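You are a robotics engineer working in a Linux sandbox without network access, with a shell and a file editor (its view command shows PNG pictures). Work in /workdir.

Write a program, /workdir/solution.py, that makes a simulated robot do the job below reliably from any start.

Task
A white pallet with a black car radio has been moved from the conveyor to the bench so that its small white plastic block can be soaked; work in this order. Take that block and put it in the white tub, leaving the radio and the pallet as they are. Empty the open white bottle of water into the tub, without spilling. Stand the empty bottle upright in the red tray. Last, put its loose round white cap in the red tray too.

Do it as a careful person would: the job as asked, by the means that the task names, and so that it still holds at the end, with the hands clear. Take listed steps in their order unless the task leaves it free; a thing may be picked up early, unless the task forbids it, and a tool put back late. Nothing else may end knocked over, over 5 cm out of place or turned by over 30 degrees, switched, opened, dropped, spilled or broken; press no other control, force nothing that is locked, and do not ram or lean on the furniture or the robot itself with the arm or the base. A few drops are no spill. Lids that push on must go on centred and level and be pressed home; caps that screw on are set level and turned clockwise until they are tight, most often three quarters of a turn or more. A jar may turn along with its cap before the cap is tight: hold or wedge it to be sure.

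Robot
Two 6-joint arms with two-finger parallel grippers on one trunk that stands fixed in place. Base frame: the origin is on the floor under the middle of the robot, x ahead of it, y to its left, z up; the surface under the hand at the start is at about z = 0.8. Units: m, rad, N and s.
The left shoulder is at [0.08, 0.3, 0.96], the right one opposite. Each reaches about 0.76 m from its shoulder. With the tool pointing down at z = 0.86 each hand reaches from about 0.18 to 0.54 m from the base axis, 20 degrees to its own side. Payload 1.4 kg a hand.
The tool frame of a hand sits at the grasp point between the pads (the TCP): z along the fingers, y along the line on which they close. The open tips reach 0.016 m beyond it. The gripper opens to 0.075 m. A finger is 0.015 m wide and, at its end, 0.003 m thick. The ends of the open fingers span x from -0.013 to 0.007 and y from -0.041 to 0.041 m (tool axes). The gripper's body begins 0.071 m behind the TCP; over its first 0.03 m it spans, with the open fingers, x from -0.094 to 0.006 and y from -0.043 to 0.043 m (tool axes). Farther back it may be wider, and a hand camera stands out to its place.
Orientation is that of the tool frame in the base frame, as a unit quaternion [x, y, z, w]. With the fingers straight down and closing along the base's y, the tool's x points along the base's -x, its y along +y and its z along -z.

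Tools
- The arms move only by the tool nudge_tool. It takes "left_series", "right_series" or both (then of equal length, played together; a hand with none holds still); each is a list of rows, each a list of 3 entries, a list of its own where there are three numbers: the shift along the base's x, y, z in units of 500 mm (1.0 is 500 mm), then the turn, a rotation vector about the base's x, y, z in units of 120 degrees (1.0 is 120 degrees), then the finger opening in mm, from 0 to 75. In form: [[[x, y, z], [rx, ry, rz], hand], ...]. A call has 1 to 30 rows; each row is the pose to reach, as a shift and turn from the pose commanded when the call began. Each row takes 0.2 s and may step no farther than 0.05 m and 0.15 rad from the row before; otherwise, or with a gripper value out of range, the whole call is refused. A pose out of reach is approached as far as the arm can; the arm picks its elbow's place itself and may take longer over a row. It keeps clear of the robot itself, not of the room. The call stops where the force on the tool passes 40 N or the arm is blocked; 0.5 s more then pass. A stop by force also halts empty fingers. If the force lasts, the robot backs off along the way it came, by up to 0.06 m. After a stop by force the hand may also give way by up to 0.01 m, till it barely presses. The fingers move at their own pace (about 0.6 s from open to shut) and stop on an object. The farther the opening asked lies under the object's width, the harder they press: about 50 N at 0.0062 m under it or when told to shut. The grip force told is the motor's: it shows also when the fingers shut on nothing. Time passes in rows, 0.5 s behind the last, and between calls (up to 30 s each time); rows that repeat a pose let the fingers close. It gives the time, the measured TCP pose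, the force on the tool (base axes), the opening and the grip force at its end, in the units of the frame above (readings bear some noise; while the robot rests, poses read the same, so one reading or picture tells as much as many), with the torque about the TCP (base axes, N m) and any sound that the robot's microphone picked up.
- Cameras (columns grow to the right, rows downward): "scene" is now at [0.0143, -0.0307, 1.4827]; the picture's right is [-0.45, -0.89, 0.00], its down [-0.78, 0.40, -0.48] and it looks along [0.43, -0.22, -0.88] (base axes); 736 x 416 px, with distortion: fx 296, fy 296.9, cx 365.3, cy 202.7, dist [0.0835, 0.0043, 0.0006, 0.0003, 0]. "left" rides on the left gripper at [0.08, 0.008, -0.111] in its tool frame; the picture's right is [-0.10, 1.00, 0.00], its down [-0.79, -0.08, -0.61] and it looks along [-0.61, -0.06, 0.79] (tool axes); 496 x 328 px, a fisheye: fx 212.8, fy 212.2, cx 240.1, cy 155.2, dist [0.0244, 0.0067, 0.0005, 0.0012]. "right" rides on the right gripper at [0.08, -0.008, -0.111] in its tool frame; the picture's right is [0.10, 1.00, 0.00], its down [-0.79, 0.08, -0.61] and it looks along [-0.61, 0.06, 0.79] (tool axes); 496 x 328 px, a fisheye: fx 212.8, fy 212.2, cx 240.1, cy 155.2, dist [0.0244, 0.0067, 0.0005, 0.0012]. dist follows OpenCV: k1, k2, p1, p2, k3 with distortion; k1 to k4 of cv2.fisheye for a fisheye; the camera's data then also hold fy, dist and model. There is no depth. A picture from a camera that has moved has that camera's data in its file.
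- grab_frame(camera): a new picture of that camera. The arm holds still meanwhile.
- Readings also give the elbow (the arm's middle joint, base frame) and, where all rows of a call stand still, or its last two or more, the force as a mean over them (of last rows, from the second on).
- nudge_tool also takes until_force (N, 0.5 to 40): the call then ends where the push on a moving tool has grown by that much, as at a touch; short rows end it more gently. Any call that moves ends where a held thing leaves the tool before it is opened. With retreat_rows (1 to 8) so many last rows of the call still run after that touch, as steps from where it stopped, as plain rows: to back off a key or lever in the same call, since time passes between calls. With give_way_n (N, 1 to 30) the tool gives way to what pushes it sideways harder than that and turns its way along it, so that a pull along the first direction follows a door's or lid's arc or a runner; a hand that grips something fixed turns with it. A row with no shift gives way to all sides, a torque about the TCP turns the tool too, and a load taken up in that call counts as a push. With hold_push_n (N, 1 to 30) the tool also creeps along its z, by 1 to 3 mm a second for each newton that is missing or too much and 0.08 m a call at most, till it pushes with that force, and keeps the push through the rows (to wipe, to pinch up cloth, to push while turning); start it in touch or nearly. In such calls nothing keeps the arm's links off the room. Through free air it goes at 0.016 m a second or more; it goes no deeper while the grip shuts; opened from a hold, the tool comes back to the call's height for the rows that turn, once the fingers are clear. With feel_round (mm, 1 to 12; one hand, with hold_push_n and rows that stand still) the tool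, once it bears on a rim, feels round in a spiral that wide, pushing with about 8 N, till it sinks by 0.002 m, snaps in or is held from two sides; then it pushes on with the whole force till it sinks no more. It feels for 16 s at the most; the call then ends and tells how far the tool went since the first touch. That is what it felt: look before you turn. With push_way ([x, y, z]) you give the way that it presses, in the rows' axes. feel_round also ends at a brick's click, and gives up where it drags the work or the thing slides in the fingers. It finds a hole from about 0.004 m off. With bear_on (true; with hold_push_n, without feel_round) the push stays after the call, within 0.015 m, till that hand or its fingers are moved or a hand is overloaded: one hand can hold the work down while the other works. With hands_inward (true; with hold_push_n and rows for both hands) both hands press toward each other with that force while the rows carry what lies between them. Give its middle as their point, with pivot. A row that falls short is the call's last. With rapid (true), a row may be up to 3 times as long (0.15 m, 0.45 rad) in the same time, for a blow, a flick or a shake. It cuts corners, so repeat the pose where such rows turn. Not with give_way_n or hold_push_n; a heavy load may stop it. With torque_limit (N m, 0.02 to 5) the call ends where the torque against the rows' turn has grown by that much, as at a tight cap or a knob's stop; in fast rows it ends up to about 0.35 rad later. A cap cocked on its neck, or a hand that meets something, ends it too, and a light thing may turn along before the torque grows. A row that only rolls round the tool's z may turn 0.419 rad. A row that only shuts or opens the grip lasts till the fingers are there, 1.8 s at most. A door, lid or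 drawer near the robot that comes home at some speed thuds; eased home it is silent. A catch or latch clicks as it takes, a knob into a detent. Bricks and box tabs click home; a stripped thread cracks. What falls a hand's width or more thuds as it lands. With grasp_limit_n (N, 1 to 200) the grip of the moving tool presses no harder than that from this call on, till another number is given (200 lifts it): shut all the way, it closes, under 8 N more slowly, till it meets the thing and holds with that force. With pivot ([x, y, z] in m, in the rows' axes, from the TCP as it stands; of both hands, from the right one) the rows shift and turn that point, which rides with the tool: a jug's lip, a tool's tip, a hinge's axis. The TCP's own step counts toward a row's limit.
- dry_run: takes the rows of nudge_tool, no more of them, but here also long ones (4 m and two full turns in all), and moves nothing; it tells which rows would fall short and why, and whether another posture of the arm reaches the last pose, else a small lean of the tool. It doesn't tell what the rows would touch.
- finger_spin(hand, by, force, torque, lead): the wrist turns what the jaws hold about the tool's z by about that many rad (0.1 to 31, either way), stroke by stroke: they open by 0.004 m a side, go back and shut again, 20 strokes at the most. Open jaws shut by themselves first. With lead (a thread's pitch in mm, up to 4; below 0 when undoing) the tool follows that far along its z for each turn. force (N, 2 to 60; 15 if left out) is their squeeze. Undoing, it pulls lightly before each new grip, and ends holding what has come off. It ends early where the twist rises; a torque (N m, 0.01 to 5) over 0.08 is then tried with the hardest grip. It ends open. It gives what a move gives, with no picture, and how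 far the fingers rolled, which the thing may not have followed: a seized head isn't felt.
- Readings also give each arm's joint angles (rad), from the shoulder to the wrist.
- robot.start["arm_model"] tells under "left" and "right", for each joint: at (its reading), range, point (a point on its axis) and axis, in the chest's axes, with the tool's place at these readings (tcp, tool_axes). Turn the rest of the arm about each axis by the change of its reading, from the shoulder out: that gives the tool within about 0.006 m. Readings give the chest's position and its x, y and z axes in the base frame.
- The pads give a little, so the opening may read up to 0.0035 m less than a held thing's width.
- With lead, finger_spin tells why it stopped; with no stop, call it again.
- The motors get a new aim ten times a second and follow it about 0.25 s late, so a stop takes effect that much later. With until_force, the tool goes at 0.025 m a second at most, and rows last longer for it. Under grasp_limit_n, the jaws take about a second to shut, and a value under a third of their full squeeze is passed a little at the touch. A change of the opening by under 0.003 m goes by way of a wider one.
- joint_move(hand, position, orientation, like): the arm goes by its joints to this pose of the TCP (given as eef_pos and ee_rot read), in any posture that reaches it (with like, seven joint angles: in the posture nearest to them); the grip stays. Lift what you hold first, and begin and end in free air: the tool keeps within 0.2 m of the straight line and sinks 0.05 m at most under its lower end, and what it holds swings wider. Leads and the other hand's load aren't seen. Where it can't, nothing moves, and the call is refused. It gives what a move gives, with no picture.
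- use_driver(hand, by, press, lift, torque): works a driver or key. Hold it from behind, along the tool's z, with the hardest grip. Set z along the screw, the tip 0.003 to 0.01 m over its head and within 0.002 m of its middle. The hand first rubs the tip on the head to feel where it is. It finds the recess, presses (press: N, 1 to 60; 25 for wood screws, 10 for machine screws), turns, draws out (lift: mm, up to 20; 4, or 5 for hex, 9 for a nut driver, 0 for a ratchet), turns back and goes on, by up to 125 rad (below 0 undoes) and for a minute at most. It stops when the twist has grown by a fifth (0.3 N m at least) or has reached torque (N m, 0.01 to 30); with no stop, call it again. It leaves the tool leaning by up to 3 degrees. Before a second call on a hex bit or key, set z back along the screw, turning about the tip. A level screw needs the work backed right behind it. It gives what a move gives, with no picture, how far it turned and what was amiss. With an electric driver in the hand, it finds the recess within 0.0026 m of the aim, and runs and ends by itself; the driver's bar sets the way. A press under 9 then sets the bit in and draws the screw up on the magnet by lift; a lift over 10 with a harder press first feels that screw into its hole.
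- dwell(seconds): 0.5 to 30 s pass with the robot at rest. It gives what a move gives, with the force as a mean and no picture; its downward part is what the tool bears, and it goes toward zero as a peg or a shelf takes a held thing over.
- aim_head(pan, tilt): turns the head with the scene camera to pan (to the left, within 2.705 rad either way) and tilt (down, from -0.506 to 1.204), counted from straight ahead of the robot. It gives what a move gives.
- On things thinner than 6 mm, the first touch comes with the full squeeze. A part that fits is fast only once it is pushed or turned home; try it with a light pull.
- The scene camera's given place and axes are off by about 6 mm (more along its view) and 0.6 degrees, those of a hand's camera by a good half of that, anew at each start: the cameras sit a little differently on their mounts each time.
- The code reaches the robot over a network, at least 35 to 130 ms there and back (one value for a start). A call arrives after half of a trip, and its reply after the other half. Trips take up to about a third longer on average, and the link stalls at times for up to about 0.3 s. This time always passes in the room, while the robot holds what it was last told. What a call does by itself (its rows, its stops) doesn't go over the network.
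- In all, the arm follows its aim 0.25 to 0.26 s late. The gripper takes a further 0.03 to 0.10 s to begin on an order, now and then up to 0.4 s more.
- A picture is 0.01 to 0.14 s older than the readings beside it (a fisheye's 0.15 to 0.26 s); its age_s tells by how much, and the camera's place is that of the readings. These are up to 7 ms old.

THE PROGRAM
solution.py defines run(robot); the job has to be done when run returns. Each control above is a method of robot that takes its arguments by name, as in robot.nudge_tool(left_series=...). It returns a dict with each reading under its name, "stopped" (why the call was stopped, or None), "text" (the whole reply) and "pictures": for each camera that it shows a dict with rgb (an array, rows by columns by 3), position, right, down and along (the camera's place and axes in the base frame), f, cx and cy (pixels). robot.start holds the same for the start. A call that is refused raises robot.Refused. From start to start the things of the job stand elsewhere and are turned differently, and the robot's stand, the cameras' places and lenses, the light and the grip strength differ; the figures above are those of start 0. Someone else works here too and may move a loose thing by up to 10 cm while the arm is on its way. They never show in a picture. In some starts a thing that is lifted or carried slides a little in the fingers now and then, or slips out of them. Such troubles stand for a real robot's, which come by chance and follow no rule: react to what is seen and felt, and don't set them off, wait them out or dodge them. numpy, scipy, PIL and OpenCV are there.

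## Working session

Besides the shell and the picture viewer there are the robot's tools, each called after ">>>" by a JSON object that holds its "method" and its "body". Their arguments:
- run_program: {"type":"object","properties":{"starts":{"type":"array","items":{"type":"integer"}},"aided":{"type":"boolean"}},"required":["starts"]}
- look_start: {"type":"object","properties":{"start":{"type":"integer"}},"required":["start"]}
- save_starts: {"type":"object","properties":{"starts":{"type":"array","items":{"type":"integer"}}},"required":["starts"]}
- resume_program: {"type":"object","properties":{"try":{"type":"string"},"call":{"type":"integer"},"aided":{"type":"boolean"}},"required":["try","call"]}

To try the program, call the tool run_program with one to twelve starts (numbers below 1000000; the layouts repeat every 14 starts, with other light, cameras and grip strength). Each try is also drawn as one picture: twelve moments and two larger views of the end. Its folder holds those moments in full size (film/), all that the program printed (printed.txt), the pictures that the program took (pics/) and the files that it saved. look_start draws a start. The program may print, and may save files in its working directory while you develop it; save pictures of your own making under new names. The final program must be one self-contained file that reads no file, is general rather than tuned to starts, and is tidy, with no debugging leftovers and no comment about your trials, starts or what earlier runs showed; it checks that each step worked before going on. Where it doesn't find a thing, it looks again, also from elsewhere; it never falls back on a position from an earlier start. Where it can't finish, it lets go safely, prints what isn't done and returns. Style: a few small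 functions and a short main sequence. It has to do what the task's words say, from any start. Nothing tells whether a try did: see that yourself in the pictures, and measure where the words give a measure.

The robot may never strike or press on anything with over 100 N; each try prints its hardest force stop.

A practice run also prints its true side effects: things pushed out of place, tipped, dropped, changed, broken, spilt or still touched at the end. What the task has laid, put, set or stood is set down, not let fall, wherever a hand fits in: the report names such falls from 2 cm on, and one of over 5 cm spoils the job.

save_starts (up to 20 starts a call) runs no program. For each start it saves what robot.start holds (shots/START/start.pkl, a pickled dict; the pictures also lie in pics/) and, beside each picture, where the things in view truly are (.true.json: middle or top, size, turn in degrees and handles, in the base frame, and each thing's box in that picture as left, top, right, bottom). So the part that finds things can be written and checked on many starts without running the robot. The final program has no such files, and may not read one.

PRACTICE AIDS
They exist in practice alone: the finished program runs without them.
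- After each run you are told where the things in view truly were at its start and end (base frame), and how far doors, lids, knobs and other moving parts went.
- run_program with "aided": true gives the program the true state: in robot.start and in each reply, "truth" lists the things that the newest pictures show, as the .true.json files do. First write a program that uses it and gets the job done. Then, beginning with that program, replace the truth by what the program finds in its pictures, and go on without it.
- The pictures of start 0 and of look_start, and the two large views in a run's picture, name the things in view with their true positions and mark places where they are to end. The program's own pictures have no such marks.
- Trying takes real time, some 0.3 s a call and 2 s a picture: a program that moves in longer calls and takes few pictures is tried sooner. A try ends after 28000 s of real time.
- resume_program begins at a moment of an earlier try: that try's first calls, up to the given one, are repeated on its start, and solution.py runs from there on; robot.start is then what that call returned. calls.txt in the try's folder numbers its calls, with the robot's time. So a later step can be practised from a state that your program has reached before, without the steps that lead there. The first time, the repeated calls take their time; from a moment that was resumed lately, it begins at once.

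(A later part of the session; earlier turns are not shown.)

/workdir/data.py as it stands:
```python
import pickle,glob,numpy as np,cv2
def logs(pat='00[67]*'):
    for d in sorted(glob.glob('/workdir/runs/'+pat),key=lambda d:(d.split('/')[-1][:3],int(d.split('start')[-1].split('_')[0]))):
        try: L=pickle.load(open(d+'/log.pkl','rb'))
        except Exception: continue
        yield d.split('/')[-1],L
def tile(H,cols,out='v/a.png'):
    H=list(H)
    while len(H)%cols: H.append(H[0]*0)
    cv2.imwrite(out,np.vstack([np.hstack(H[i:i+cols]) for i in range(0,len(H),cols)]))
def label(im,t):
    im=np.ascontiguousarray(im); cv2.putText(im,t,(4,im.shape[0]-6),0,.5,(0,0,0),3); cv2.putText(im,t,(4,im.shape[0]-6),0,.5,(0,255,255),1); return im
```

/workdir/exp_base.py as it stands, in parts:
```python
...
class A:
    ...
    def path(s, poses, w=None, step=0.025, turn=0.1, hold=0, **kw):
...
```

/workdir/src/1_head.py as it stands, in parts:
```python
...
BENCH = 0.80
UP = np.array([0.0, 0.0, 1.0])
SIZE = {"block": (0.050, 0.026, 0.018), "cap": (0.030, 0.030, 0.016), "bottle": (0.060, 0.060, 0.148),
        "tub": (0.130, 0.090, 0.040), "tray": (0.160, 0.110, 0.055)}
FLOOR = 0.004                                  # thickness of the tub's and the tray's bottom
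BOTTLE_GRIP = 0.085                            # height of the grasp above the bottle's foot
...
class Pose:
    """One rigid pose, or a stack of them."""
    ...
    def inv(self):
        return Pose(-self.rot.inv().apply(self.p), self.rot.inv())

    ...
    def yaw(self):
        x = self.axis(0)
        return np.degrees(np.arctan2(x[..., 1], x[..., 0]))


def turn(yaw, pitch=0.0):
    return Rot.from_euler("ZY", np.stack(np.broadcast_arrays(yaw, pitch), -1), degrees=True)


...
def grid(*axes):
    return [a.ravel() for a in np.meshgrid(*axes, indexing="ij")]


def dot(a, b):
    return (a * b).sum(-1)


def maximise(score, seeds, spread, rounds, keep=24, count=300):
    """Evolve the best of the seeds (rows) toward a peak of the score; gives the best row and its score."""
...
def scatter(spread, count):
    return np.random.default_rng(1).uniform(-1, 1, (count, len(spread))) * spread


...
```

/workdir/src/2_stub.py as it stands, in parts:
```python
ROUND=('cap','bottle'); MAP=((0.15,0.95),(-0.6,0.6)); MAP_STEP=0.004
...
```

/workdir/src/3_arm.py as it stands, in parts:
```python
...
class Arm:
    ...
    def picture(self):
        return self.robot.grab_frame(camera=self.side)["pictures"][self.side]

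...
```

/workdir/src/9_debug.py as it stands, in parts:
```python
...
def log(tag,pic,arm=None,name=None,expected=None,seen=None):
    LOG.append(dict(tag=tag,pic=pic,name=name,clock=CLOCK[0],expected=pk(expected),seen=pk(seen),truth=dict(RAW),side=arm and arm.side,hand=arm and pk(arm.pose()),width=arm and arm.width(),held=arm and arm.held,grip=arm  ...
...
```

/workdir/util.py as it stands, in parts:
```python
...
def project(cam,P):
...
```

View /workdir/v/a.png

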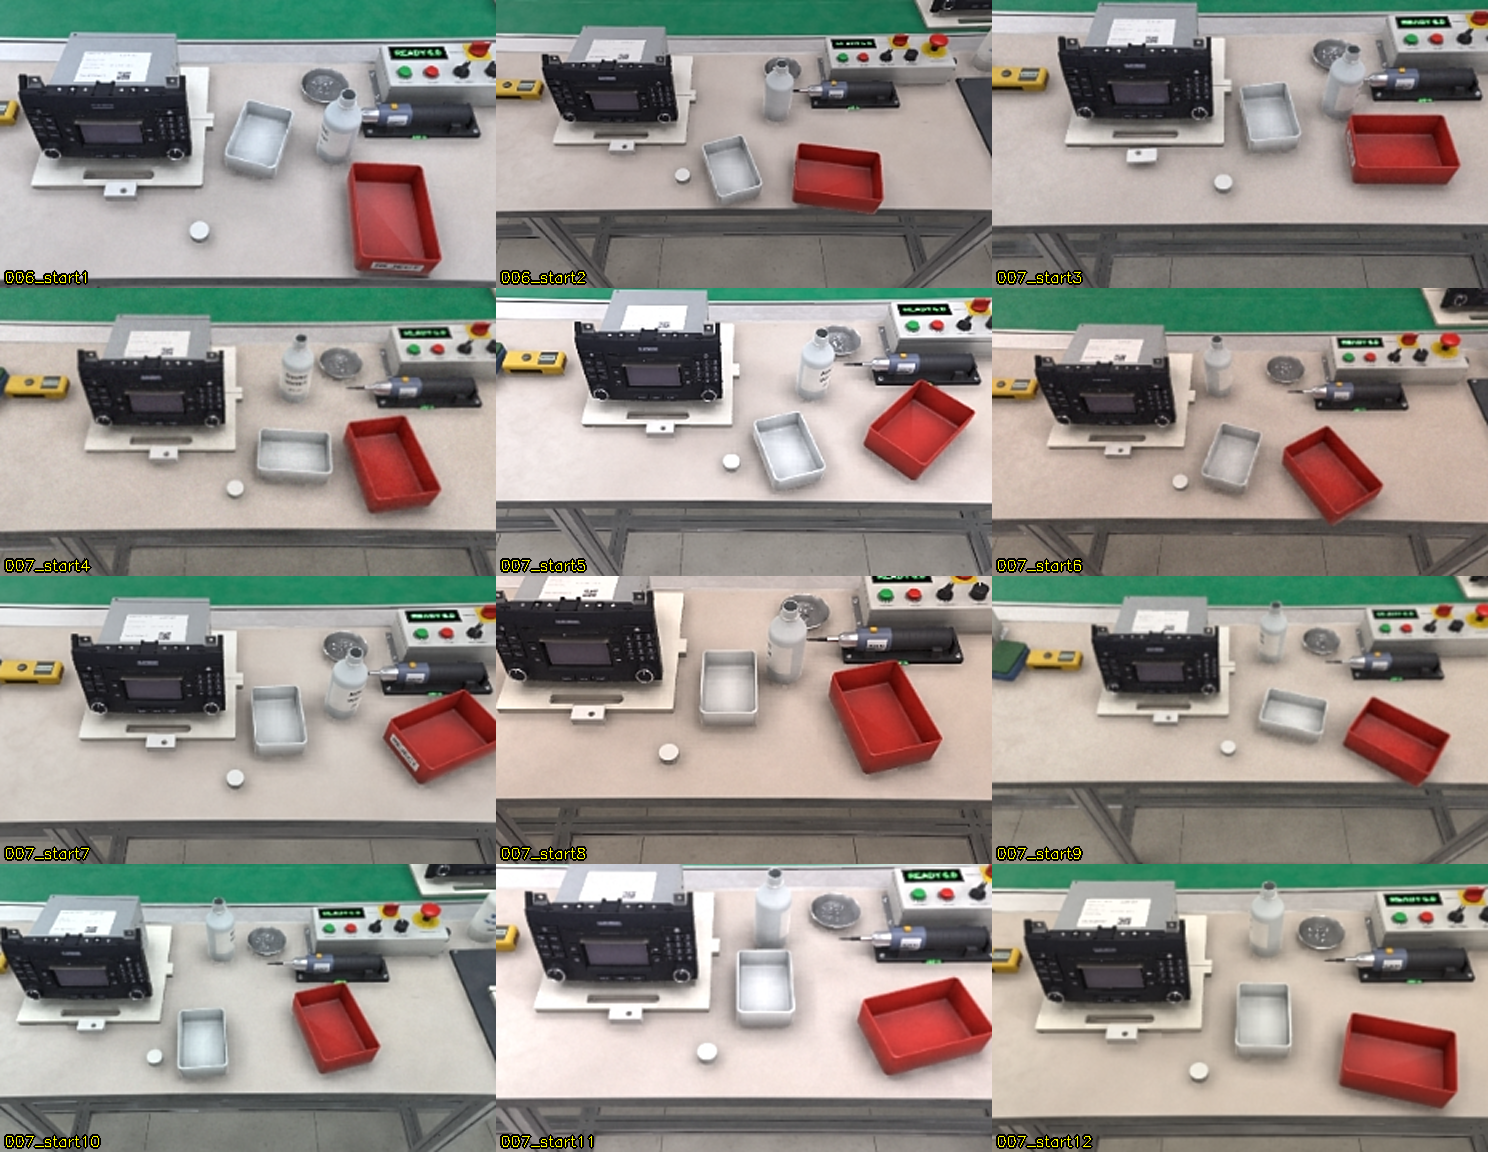

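```bash
cd /workdir && python3 - <<'E'
from data import *
H=[]
def crop(l,n,c=(248,90),w=100,h=66):
    im=l['pic']['rgb'][::-1,::-1,::-1]; x,y=496-c[0],328-c[1]
    return label(cv2.resize(im[y-h:y+h,x-w:x+w],(500,330),interpolation=cv2.INTER_CUBIC),n+' '+l['tag'])
for pat in ('006_start0','007_start9','007_start5'):
  for n,L in logs(pat):
    print(n,[(i,l['tag'],l['name']) for i,l in enumerate(L)][:14])
    for i,l in enumerate(L[:14]):
        if l['tag'] in('sight','final','held','retreated') and l['name'] in ('block',None): H.append(crop(l,n+' %d'%i))
print(len(H))
tile([H[i] for i in (0,1,2,3,4,5,7,8,9,10,14,len(H)-1)],3)
E
```

```text
006_start0 [(0, 'survey', None), (1, 'sight', 'block'), (2, 'sight', 'block'), (3, 'survey', None), (4, 'sight', 'block'), (5, 'sight', 'block'), (6, 'survey', None), (7, 'sight', 'block'), (8, 'sight', 'block')]
007_start9 [(0, 'survey2', None), (1, 'survey2', None), (2, 'survey', None), (3, 'sight', 'block'), (4, 'sight', 'block'), (5, 'survey', None), (6, 'sight', 'block'), (7, 'sight', 'block'), (8, 'final', 'block'), (9, 'held', 'block'), (10, 'sight', 'tub'), (11, 'held', 'block'), (12, 'released', None), (13, 'retreated', None)]
007_start5 [(0, 'survey2', None), (1, 'survey2', None), (2, 'survey', None), (3, 'sight', 'block'), (4, 'sight', 'block'), (5, 'final', 'block'), (6, 'held', 'block'), (7, 'sight', 'tub'), (8, 'held', 'block'), (9, 'released', None), (10, 'retreated', None), (11, 'survey', None), (12, 'sight', 'bottle'), (13, 'sight', 'bottle')]
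20
```

View /workdir/v/a.png

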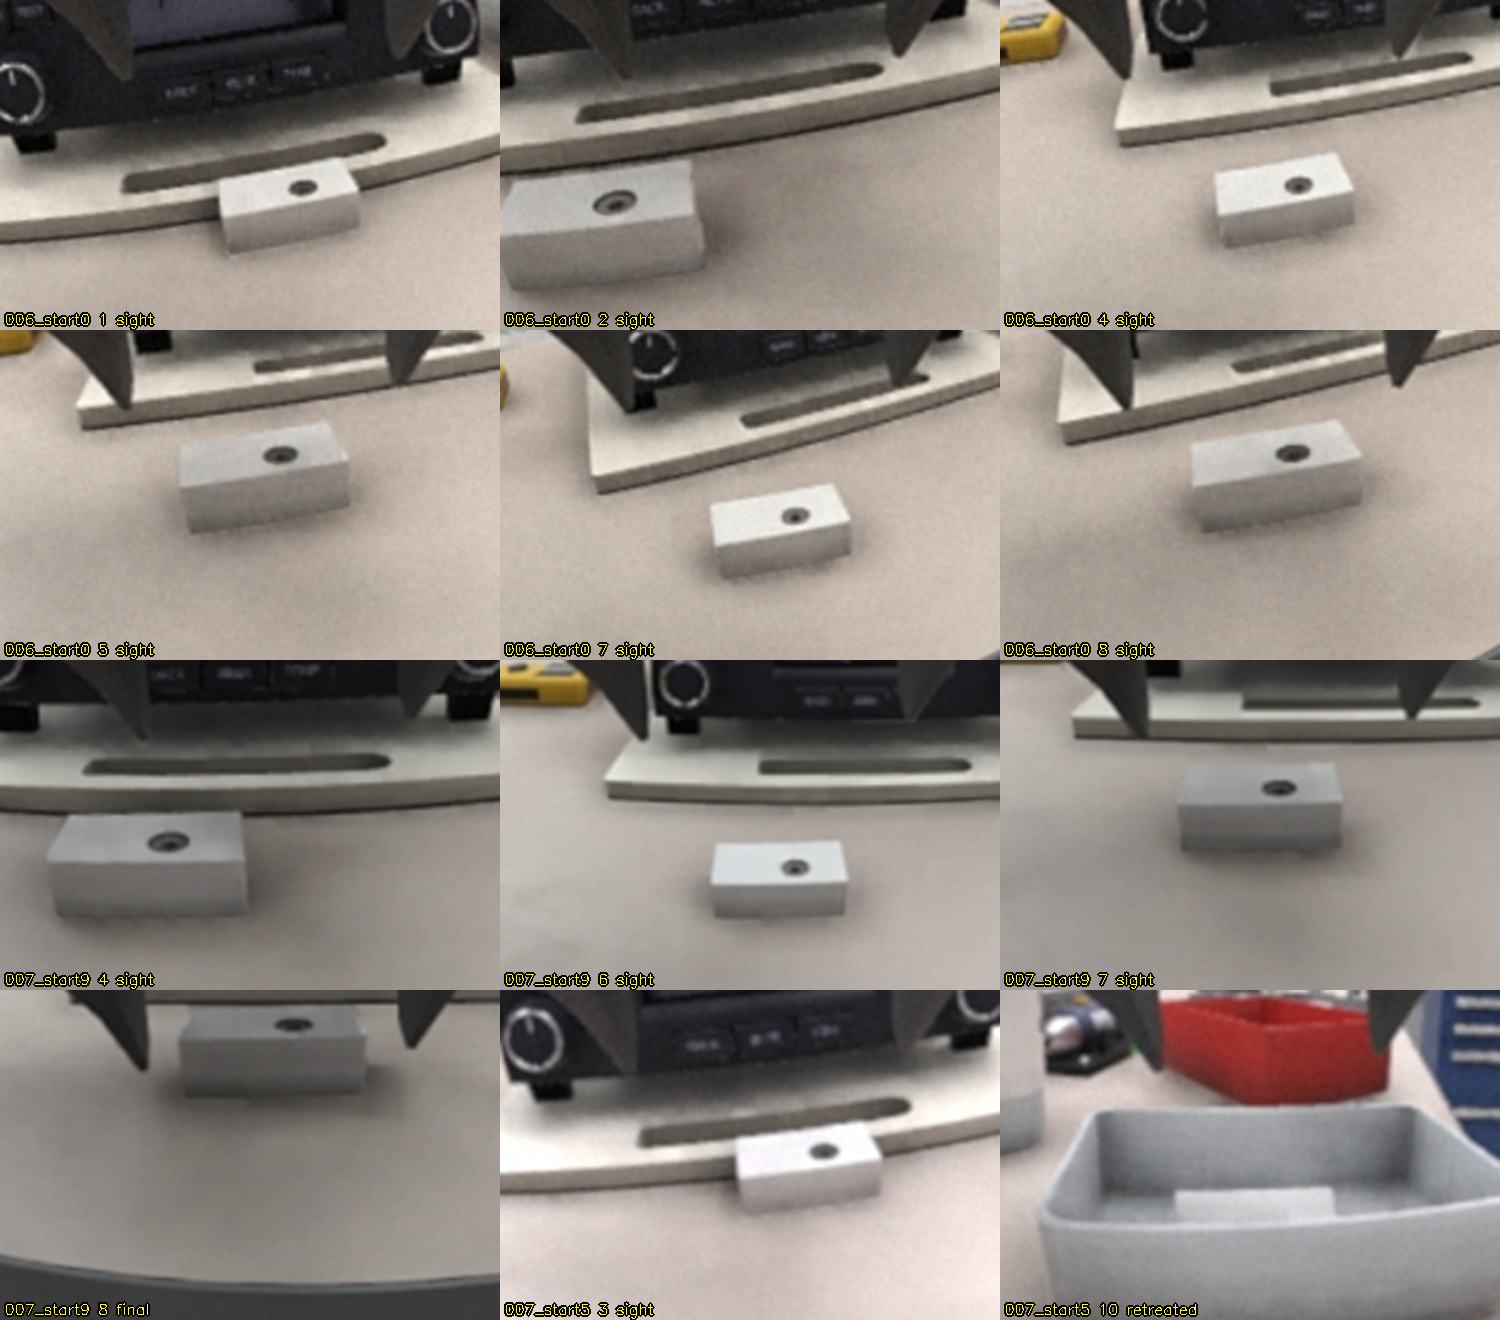

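```bash
cd /workdir && python3 - <<'E'
from data import *
from util import project
H=[]
X,Y=np.meshgrid(np.arange(.38,.65,.005),np.arange(-.4,.4,.005))
P=np.stack([X,Y,X*0+.8],-1).reshape(-1,3)
for n,L in logs():
    if not n.endswith(('t2','t4','t5','t9','t11')): continue
    l=[l for l in L if l['tag']=='survey'][0]; pic=l['pic']
    uv=project(pic,P).round().astype(int); im=pic['rgb'].astype(np.float32)
    s=im[uv[:,1],uv[:,0]]; s=s[(s.min(1)>np.percentile(s.min(1),40))]
    b=np.median(s,0); print(n,b)
    lg=np.log((im+8)/(b+8)); 
    Lm=lg.mean(2); C=cv2.GaussianBlur((lg[...,2]+lg[...,1])/2-lg[...,0],(0,0),.7); D=cv2.GaussianBlur(lg[...,2]-lg[...,1],(0,0),.7)
    for f in (Lm*300+160,C*1200+80,D*1200+128):
        g=np.clip(f,0,255).astype(np.uint8)[110:270,215:525]
        H.append(label(cv2.cvtColor(cv2.resize(g,None,fx=1.6,fy=1.6,interpolation=cv2.INTER_CUBIC),cv2.COLOR_GRAY2BGR),n))
tile(H,3)
E
```

```text
006_start2 [191. 179. 174.]
007_start4 [202. 191. 183.]
007_start5 [233. 222. 219.]
007_start9 [213. 198. 185.]
007_start11 [245. 230. 225.]
```

View /workdir/v/a.png

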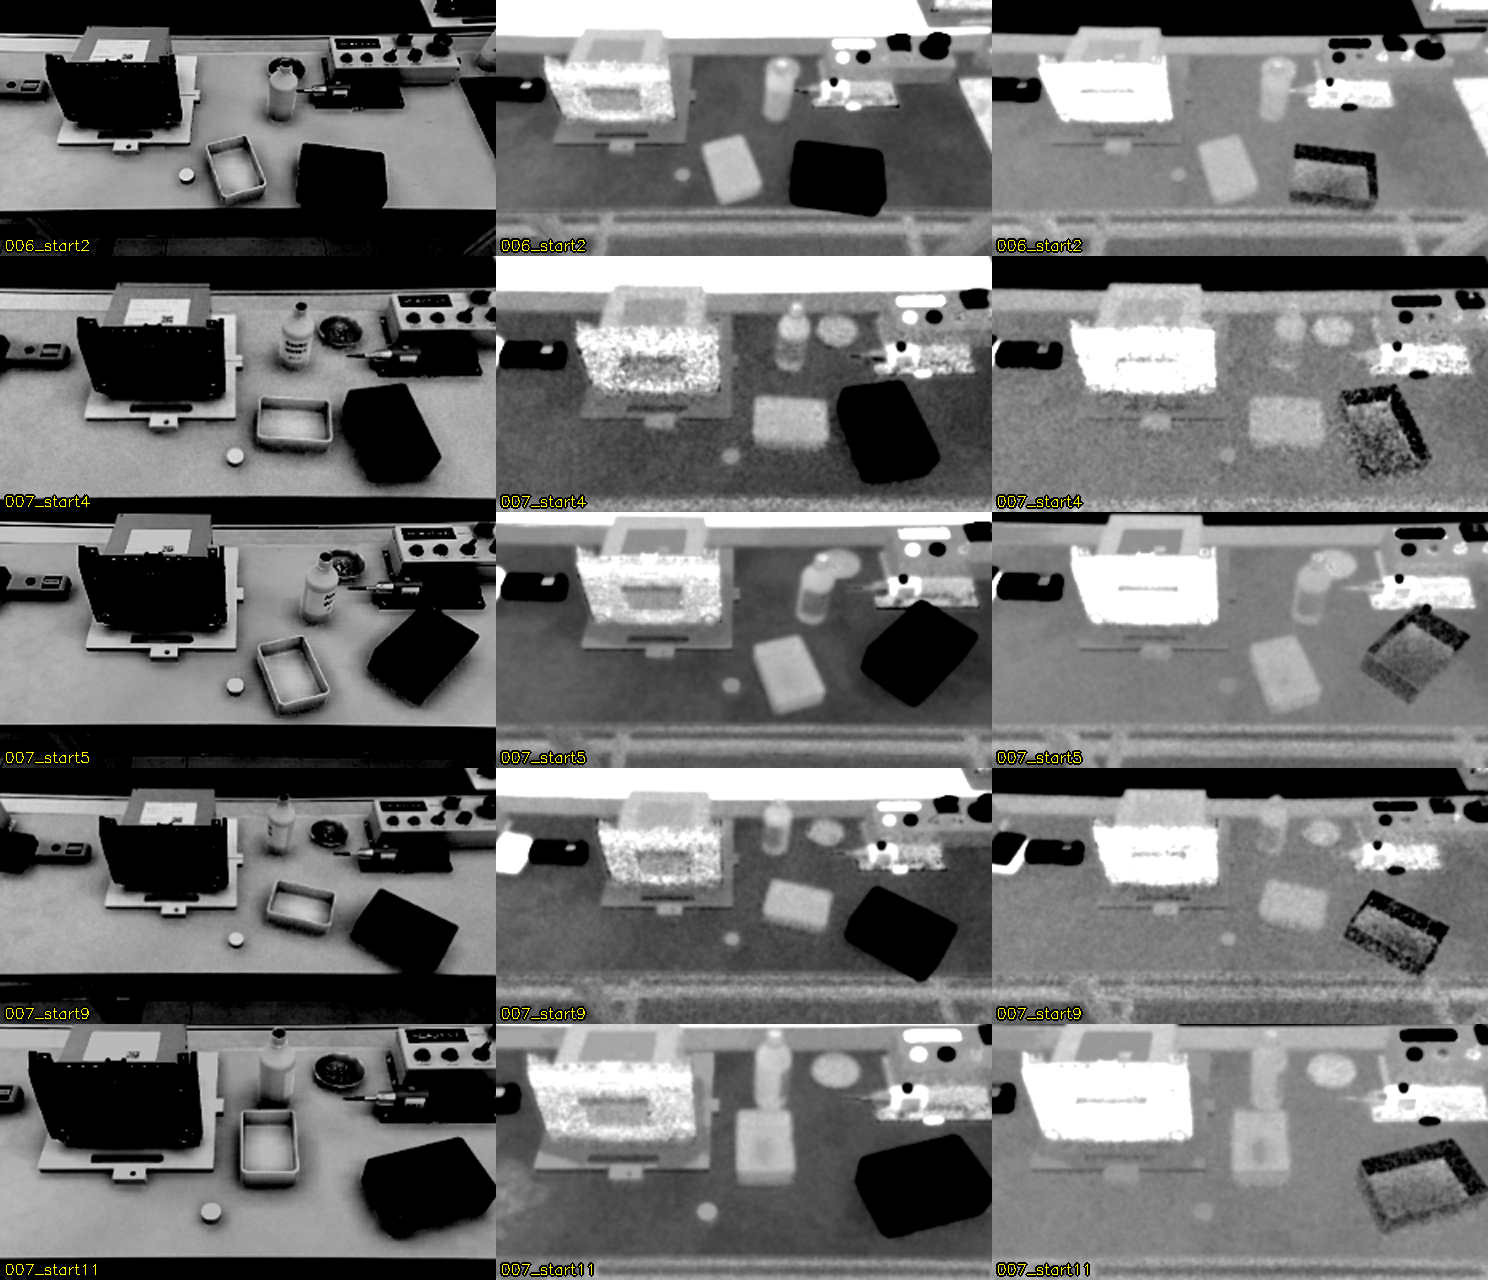

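```bash
cd /workdir && cat > src/2_see.py <<'E'
# ---------------------------------------------------------------- seeing

class View:
    """A picture with its camera, and the edges and colours that things are matched against."""

    def __init__(self, picture, hidden=()):
        self.camera = picture
        self.axes = np.column_stack([picture[k] for k in ("right", "down", "along")])
        log = np.log(picture["rgb"].astype(np.float32) + 12)
        light = cv2.GaussianBlur(log.mean(2), (0, 0), 0.6)
        cool = cv2.GaussianBlur(log[..., 1:].mean(2) - log[..., 0], (0, 0), 1.0)
        green = cv2.GaussianBlur(log[..., 1] - log[..., 2], (0, 0), 1.0)
        slopes = np.array([dx + 1j * dy for dy, dx in map(np.gradient, (light, 2.5 * cool))])
        strength = np.sqrt((abs(slopes)**2).sum(0))
        edge = (slopes**2).sum(0) / (strength + 1e-6) / (cv2.GaussianBlur(strength, (0, 0), 2.5) + 0.006)
        light -= np.percentile(light, 85)
        self.open = np.uint8(light > -2.6) if picture["model"] != "fisheye" else np.uint8(self.lens_circle(light.shape))
        self.open[:] = 1 if picture["model"] != "fisheye" else self.open
        for point, radius in hidden:
            size = radius / np.linalg.norm(point - picture["position"]) * picture["f"]
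            cv2.circle(self.open, np.int32(self.pixels(point)), int(size) + 3, 0, -1)
        self.layers = np.dstack([edge.real, edge.imag, light, cool, green, self.open]).astype(np.float32)

    def lens_circle(self, shape):
        rows, columns = np.indices(shape)
        return np.hypot(columns - self.camera["cx"], rows - self.camera["cy"]) < 0.49 * shape[1]

    def pixels(self, points):
        x, y, z = np.moveaxis((points - self.camera["position"]) @ self.axes, -1, 0)
        k, off = self.camera["dist"], np.hypot(x, y) + 1e-9
        if self.camera["model"] == "fisheye":
            r = np.arctan2(off, z)
        else:
            r, k = off / np.maximum(z, 0.05), k[[0, 1, 4]]
        scale = r * np.polyval([*k[::-1], 1.0], r * r) / off
        return np.stack([self.camera["f"] * x * scale + self.camera["cx"],
                         self.camera["fy"] * y * scale + self.camera["cy"]], -1)

    def sample(self, pixels):
        """The layers at a table of pixels, layer first; all zero outside the picture."""
        return np.moveaxis(cv2.remap(self.layers, pixels.astype(np.float32), None, cv2.INTER_LINEAR), -1, 0)


def outline(name):
    """Points round a thing's foot, counter-clockwise, and their outward normals."""
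    half, corner = np.array(SIZE[name][:2]) / 2, CORNER[name]
    if name in ROUND:
        normals = turn(np.arange(0, 360, 15.0)).apply([1.0, 0, 0])
        return corner * normals, normals
    points, normals = [], []
    for quarter in range(4):
        a, b = half[[quarter % 2, 1 - quarter % 2]] - corner
        along = np.linspace(-b, b, 7 + 2 * (quarter % 2))
        ways = turn(np.r_[0 * along[1:-1], 45.0]).apply([1.0, 0, 0])
        spots = np.c_[np.full(len(ways), a), along[1:], np.zeros(len(ways))] + corner * ways
        points.append(turn(90.0 * quarter).apply(spots))
        normals.append(turn(90.0 * quarter).apply(ways))
    return np.vstack(points), np.vstack(normals)


def contour(name, eye):
    """A thing's edges as seen from a stack of eye points, all in its own frame: points, tangents, and two
    weights that tell which belong to its silhouette and which are visible at all."""
    ring, normals = outline(name)
    insets, heights = np.array(PROFILE[name]).T
    front = dot(normals, eye[:, None] - ring) > 0
    foot, top = (ring - insets[k] * normals + heights[k] * UP for k in (0, -1))
    round_about = np.broadcast_to(np.cross(UP, normals), front.shape + (3,))
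    points, tangents = [np.where(front[..., None], foot, top), top + 0 * round_about], [round_about] * 2
    outer, shown = [np.ones(front.shape), 0 * front], [np.ones(front.shape), front]
    for k in range(len(heights) - 1):
        slant = (heights[k + 1] - heights[k]) * UP - (insets[k + 1] - insets[k]) * normals
        levels = np.linspace(0, 1, 4 + int((heights[k + 1] - heights[k]) / 0.012))[1:-1, None]
        base = ring - insets[k] * normals + heights[k] * UP
        facing = dot(np.cross(round_about[0], slant), eye[:, None] - base) > 0
        for way in (1, -1):
            change = facing & ~np.roll(facing, -way, 1)
            index = change.argmax(1)
            if name not in ROUND:
                index = np.where(abs(normals[index, :2]).min(1) > 0.1, index, (index + way) % len(ring))
            points.append(base[index, None] + levels * slant[index, None])
            tangents.append(way * slant[index, None] + 0 * levels)
            outer.append(change.any(1)[:, None] + 0 * levels.T)
            shown.append(outer[-1])
    return [np.concatenate(part, 1) for part in (points, tangents, outer, shown)]


def match(view, name, poses, detail=False):
    """How well a stack of poses of a thing fits a picture, and how much of the thing each would show."""
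    points, tangents, outer, shown = contour(name, poses.rot.inv().apply(view.camera["position"] - poses.p))
    pixels = view.pixels(poses.points(points))
    run = (view.pixels(poses.points(points + 0.001 * tangents)) - pixels) @ [1, 1j]
    out = 1j * run / (abs(run) + 1e-12)
    step = 2.2 * np.stack([out.real, out.imag], -1)
    on, inside, outside = (view.sample(pixels + way * step) for way in (0, -1, 1))
    shown = shown * on[5]
    outer = outer * on[5]
    edge = np.minimum(((on[0] + 1j * on[1]) * out.conj()**2).real, 1.8) / 1.8
    if name == "tray":
        tint, wrong = np.tanh((outside[3] - inside[3]) / 0.4), np.clip(3 + 5 * inside[3], 0, 1)
    else:
        tint = np.tanh((inside[3] - outside[3]) / 0.035)
        wrong = np.clip(np.maximum(-0.6 - inside[2], np.hypot(inside[3], inside[4]) * 2 - 0.5) * 4, 0, 1)
    total = points.shape[1]
    mean = lambda values, weights: (values * weights).sum(1) / np.maximum(weights.sum(1), 0.3 * total)
    parts = [mean(edge, shown), mean(tint, outer), mean(wrong, outer)]
    if name in HOLE:
        rim = turn(np.arange(0, 360, 60.0)).apply([0.01, 0, 0])
        spots = view.sample(view.pixels(poses.points(np.vstack([[0, 0, 0], rim * (name == "block") - (name != "block") * 0.04 * UP]) + HOLE[name])))
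        parts.append(np.tanh((np.sort(spots[2][:, 1:], 1)[:, 1] - spots[2][:, 0]) / 0.2) * spots[5].min(1))
    else:
        parts.append(0 * parts[0])
    if detail: return np.array(parts).T, pixels, shown
    return parts[0] + 0.5 * parts[1] - parts[2] + 0.25 * parts[3]
E
python3 - <<'E'
s=open('/workdir/src/1_head.py').read()
s=s.replace('''FLOOR = 0.004''','''ROUND = ("cap", "bottle")
CORNER = {"block": 0.0005, "cap": 0.015, "bottle": 0.030, "tub": 0.010, "tray": 0.008}      # radius
PROFILE = {name: [(0.0, 0.0), (0.0, size[2])] for name, size in SIZE.items()}               # (inset, height)
PROFILE["bottle"] = [(0.001, 0.003), (0.0, 0.098), (0.003, 0.108), (0.0175, 0.124), (0.018, 0.148)]
HOLE = {"block": (0.006, 0.0, 0.018), "bottle": (0.0, 0.0, 0.148)}
MAP, MAP_STEP = ((0.15, 0.95), (-0.6, 0.6)), 0.004
FLOOR = 0.004''')
open('/workdir/src/1_head.py','w').write(s)
E
cat > t_see.py <<'E'
import sys,time; sys.path.insert(0,'/workdir')
from data import *
exec(open('src/1_head.py').read()); exec(open('src/2_see.py').read())
np.set_printoptions(precision=2,suppress=True,linewidth=200)
def tpose(n,t):
    if t['tilt']>30: z=t['centre'][2]-.007
    else: z=t['centre'][2]-SIZE[n][2]/2
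    return Pose([*t['centre'][:2],z],turn(t['yaw']+(90 if n=='tray' else 0)))
def stack(p): return Pose(p.p[None],Rot.concatenate([p.rot]))
def draw(view,items,k=3,box=None):
    im=cv2.resize(view.camera['rgb'][:,:,::-1],None,fx=k,fy=k,interpolation=cv2.INTER_CUBIC)
    for n,p,c in items:
        _,px,sh=match(view,n,stack(p),True)
        for q,w in zip(px[0],sh[0]):
            if w>.1: cv2.circle(im,np.int32(((q+.5)*k-.5)*16),16,c,-1,cv2.LINE_AA,4)
    return im
E
python3 - <<'E'
exec(open('t_see.py').read())
H=[]
for n,L in logs():
    if not n.endswith(('t4','t11')): continue
    l=[l for l in L if l['tag']=='survey'][0]; v=View(l['pic']); items=[]
    for name,t in l['truth'].items():
        p=tpose(name,t); t0=time.time()
        poses=lambda r:Pose(p.p+np.c_[r[:,:2],0*r[:,0]],turn(p.yaw()+r[:,2]))
        sp=np.array([.015,.015,8]); b,s=maximise(lambda r:match(v,name,poses(r)),scatter(sp,500),sp/3,8,count=150)
        q=poses(b[None]); print(n,name,b*[1000,1000,1],round(s,2),match(v,name,q,True)[0],round(time.time()-t0,2))
        items.append((name,q[0],(0,255,255)))
    H.append(draw(v,items,5)[115*5:250*5,235*5:530*5])
tile(H,1)
E
```

```text
007_start4 block [5.76 2.14 1.16] 1.07 [[0.47 0.76 0.   0.88]] 0.03
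007_start4 tub [3.59 0.64 0.03] 1.09 [[0.68 0.82 0.   0.  ]] 0.03
007_start4 bottle [13.85 -0.9   3.39] 0.96 [[0.33 0.8  0.02 1.  ]] 0.05
007_start4 cap [ 6.31  0.65 14.02] 1.15 [[0.74 0.83 0.   0.  ]] 0.02
007_start4 tray [ 9.62 -2.77 -0.34] 1.14 [[0.68 0.94 0.01 0.  ]] 0.04
007_start11 block [ -7.59 -18.82  -0.72] 1.06 [[0.46 0.73 0.   0.93]] 0.03
007_start11 tub [-10.89 -14.22   0.1 ] 1.08 [[0.72 0.73 0.   0.  ]] 0.03
007_start11 bottle [-13.46 -14.14   4.88] 0.86 [[0.4  0.45 0.01 1.  ]] 0.04
007_start11 cap [ -5.18 -15.33   8.25] 1.17 [[0.73 0.87 0.   0.  ]] 0.02
007_start11 tray [ -4.26 -10.19  -0.34] 0.92 [[0.54 0.87 0.07 0.  ]] 0.03
```

View /workdir/v/a.png

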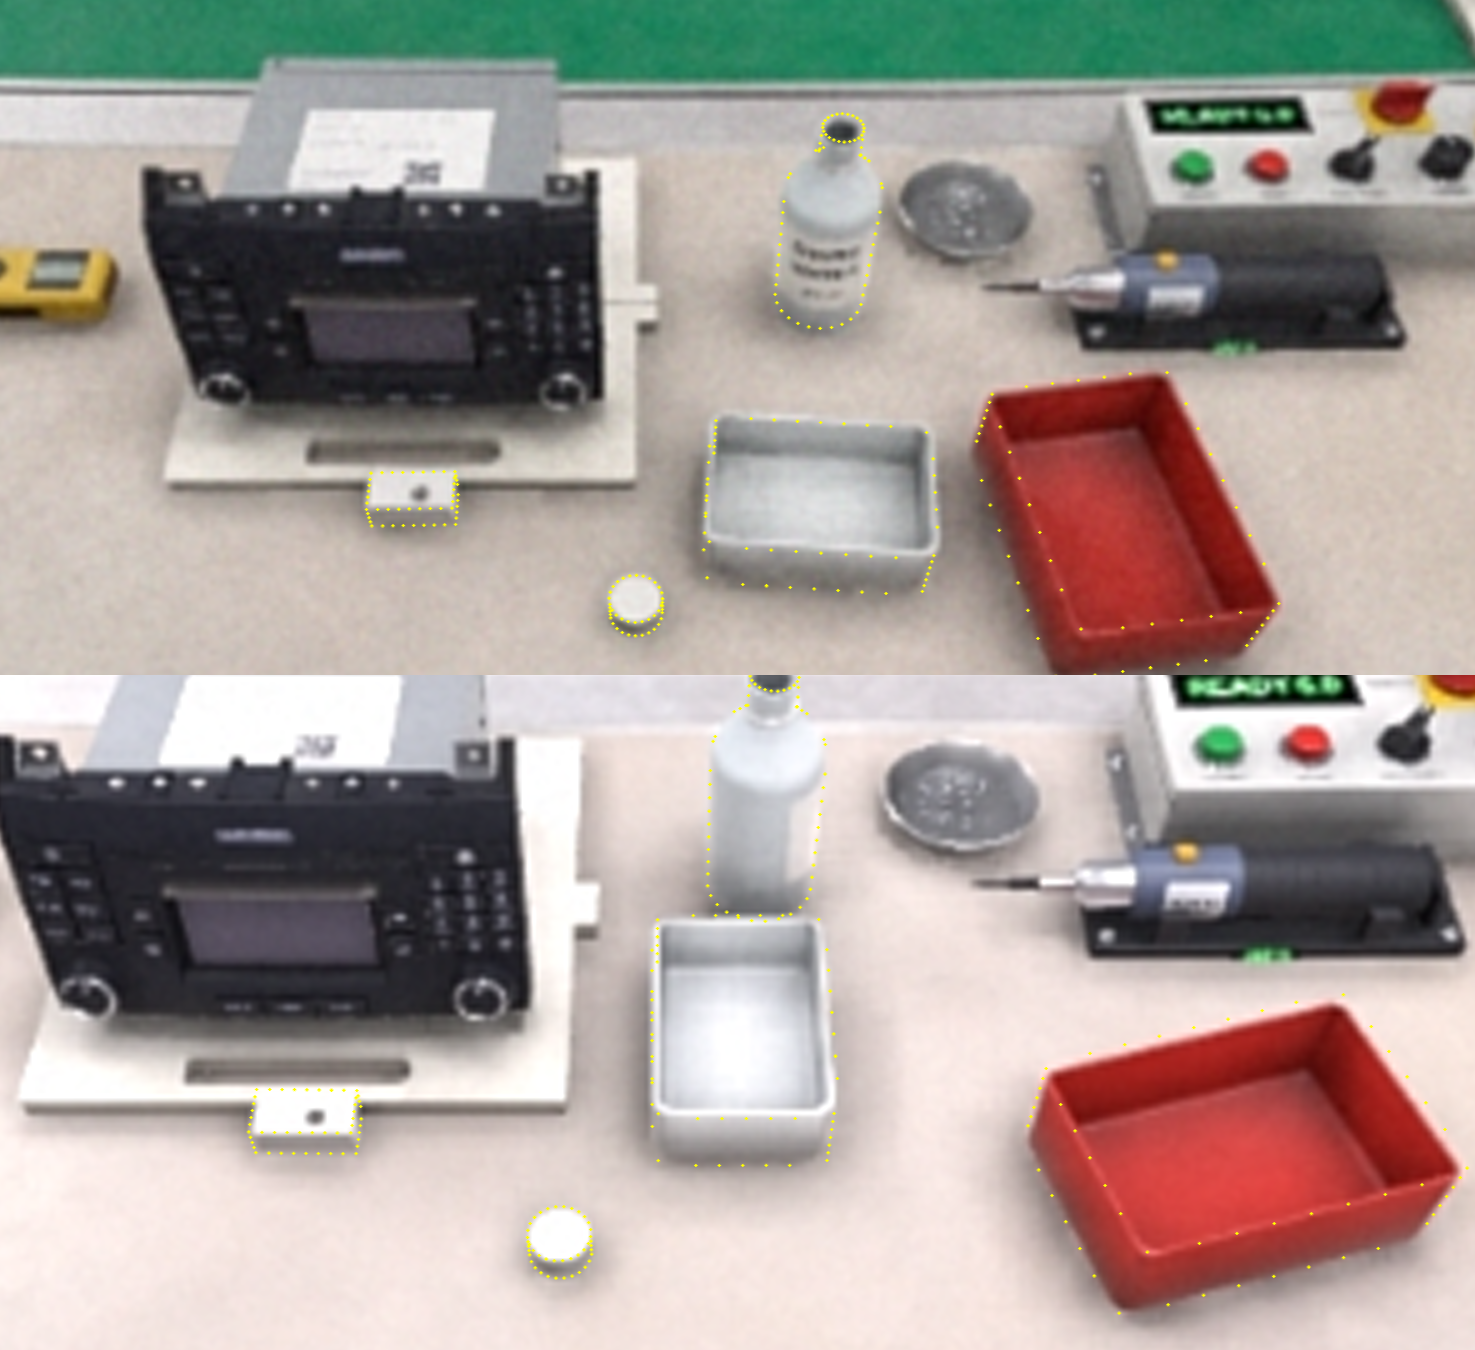

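```bash
cd /workdir && cat > t_glob.py <<'E'
exec(open('t_see.py').read())
def search(v,name,avoid=None):
    step=0.004 if name in('cap','block') else 0.007
    x,y=grid(np.arange(.28,.80,step),np.arange(-.5,.45,step))
    s=v.sample(v.pixels(np.c_[x,y,0*x+BENCH+SIZE[name][2]*.7])[:,None][:32000])[...,0]
    x,y=x[:32000],y[:32000]
    cool=s[3]-np.percentile(s[3][s[2]>-.25],30)
    ok=(cool<-.4) if name=='tray' else (cool>.015)&(cool<.25)&(s[2]>-.6)
    yaws=[0.] if name in ROUND else np.arange(0,360 if name=='block' else 180,15.)
    i,a=grid(np.flatnonzero(ok),yaws)
    rows=np.c_[x[i],y[i],a]
    poses=lambda r:Pose(np.c_[r[:,:2],0*r[:,0]+BENCH],turn(r[:,2]))
    f=lambda r:np.concatenate([match(v,name,poses(r[k:k+5000])) for k in range(0,len(r),5000)])
    sc=f(rows); out=[]
    for k in range(4):
        if not len(rows): break
        c=rows[sc.argmax()]; near=np.hypot(*(rows[:,:2]-c[:2]).T)<.025
        b,s=maximise(f,rows[near][np.argsort(-sc[near])[:24]],np.array([.005,.005,8]),6,count=100)
        out.append((s,poses(b[None])[0])); rows,sc=rows[~near],sc[~near]
    return sorted(out,key=lambda o:-o[0])
def work(a):
    n,k,l=a; v=View(l['pic']); line=f'{n[4:]:8}{k} '
    for name in ('tray','tub','bottle','block','cap'):
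        p=tpose(name,l['truth'][name]); out=search(v,name)
        good=[s for s,q in out if np.linalg.norm((q.p-p.p)[:2])<.03]; bad=[(s,q) for s,q in out if np.linalg.norm((q.p-p.p)[:2])>.04]
        g=max(good,default=0); b=bad[0] if bad else (0,p)
        line+=f'| {name[:3]} {g:.2f} {b[0]:.2f}'+(f'!({b[1].p[0]:.2f},{b[1].p[1]:.2f})' if b[0]>g-.15 else ' '*13)
    return line
if __name__=='__main__':
    from multiprocessing import Pool
    jobs=[]
    for n,L in logs():
        S=[l for l in L if l['tag']=='survey']
        jobs+=[(n,k,S[k]) for k in ((0,-1) if len(sys.argv)<2 else map(int,sys.argv[1:]))]
    t0=time.time()
    for r in sorted(Pool(2).map(work,jobs),key=lambda r:r[8]): print(r)
    print(time.time()-t0)
E
OMP_NUM_THREADS=1 python3 t_glob.py
```

```text
start0  -1 | tra 1.19 0.43             | tub 1.03 0.00             | bot 0.90 0.66             | blo 1.17 0.74             | cap 1.18 0.71             
start1  -1 | tra 0.25 -0.38             | tub 1.13 0.00             | bot 0.89 0.63             | blo 0.59 0.69!(0.59,-0.07)| cap 0.71 0.71!(0.59,-0.08)
start2  -1 | tra 1.04 -0.09             | tub 0.99 0.60             | bot 1.12 0.79             | blo 0.00 0.82!(0.70,-0.23)| cap 1.25 0.73             
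start3  -1 | tra 0.68 0.00             | tub 0.96 0.00             | bot 1.04 0.57             | blo 0.64 0.78!(0.69,-0.33)| cap 1.08 0.71             
start4  -1 | tra 0.83 -0.10             | tub 1.04 0.00             | bot 0.83 0.52             | blo 0.00 0.68!(0.48,-0.04)| cap 1.30 0.78             
start5  -1 | tra 0.85 0.00             | tub 1.01 0.00             | bot 1.00 0.74             | blo 0.00 0.71!(0.71,-0.35)| cap 1.23 0.74             
start6  -1 | tra 0.92 0.01             | tub 1.09 0.00             | bot 1.08 0.71             | blo 0.00 0.76!(0.65,-0.25)| cap 1.28 0.75             
start7  -1 | tra 0.71 0.00             | tub 1.07 0.00             | bot 1.02 0.63             | blo 0.00 0.72!(0.59,-0.05)| cap 1.19 0.78             
start8  -1 | tra 1.03 -0.04             | tub 1.09 0.87             | bot 0.85 0.61             | blo 0.72 0.74!(0.79,0.12)| cap 0.95 0.61             
start9  -1 | tra 1.05 0.12             | tub 0.99 0.51             | bot 0.92 0.53             | blo 0.00 0.79!(0.56,-0.18)| cap 1.23 0.72             
start10 -1 | tra 0.93 0.00             | tub 1.12 0.00             | bot 0.86 0.83!(0.41,0.09)| blo 0.76 0.69!(0.71,-0.07)| cap 1.32 0.68             
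start11 -1 | tra 0.62 0.00             | tub 0.92 0.00             | bot 1.17 0.65             | blo 0.69 0.67!(0.61,-0.02)| cap 1.17 0.68             
start12 -1 | tra 1.01 -0.18             | tub 1.00 0.00             | bot 1.07 0.72             | blo 0.00 0.73!(0.56,-0.07)| cap 1.07 0.76             
start0  0 | tra 1.19 0.34             | tub 1.05 0.00             | bot 0.90 0.66             | blo 1.17 0.74             | cap 1.19 0.71             
start1  0 | tra 1.00 0.08             | tub 1.13 0.59             | bot 0.88 0.71             | blo 1.11 0.78             | cap 1.17 0.69             
start2  0 | tra 1.31 0.00             | tub 1.05 0.49             | bot 0.97 0.71             | blo 1.07 0.89             | cap 1.15 0.74             
start3  0 | tra 0.96 0.00             | tub 1.00 0.00             | bot 0.97 0.60             | blo 1.16 0.80             | cap 1.16 0.75             
start4  0 | tra 1.13 0.00             | tub 1.08 0.00             | bot 0.96 0.61             | blo 1.07 0.76             | cap 1.15 0.79             
start5  0 | tra 1.34 0.35             | tub 1.06 0.59             | bot 0.94 0.77             | blo 1.13 0.75             | cap 1.18 0.76             
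start6  0 | tra 1.23 0.00             | tub 1.12 0.00             | bot 0.79 0.83!(0.43,0.01)| blo 1.08 0.76             | cap 1.16 0.76             
start7  0 | tra 1.12 0.10             | tub 1.09 0.56             | bot 0.91 0.68             | blo 1.20 0.77             | cap 1.19 0.78             
start8  0 | tra 1.26 0.00             | tub 1.06 0.77             | bot 1.04 0.65             | blo 1.18 0.75             | cap 1.13 0.74             
start9  0 | tra 1.29 0.00             | tub 0.96 0.53             | bot 0.73 0.51             | blo 1.13 0.73             | cap 1.10 0.73             
start10 0 | tra 1.19 0.00             | tub 1.09 0.00             | bot 0.71 0.86!(0.41,0.09)| blo 1.06 0.71             | cap 1.11 0.72             
start11 0 | tra 0.89 0.00             | tub 1.08 0.59             | bot 0.86 0.75!(0.53,-0.03)| blo 1.06 0.73             | cap 1.16 0.69             
start12 0 | tra 1.29 0.00             | tub 1.06 0.00             | bot 0.81 0.74!(0.46,-0.07)| blo 1.08 0.73             | cap 1.17 0.75             
54.55708336830139
```

```bash
cd /workdir && python3 - <<'E'
exec(open('t_see.py').read())
H=[]
def crop(l,name,t='',w=30):
    v=View(l['pic']); c=v.pixels(np.array(l['truth'][name]['centre'])).astype(int)
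    return label(cv2.resize(l['pic']['rgb'][c[1]-w:c[1]+w,c[0]-w:c[0]+w,::-1],(166,166),interpolation=cv2.INTER_CUBIC),t)
for n,L in logs():
    if n.endswith('t0'):
        if not n.endswith('10'): continue
    S=[l for l in L if l['tag']=='survey']
    if n.endswith('t2') or n.endswith('t8') or n.endswith('t12') or n.endswith('t7'): 
        pass
    H+=[crop(S[-3],'tub',n[4:],24),crop(S[-1],'tub','',24),crop(S[-1],'tray','',42)]
for n,L in logs():
    S=[l for l in L if l['tag']=='survey']
    if n[9:] in '6 9 10 11 12 1 4 0 2'.split(): H.append(crop(S[0],'bottle',n[4:]))
tile(H,9)
E
```

```text
(no output)
```

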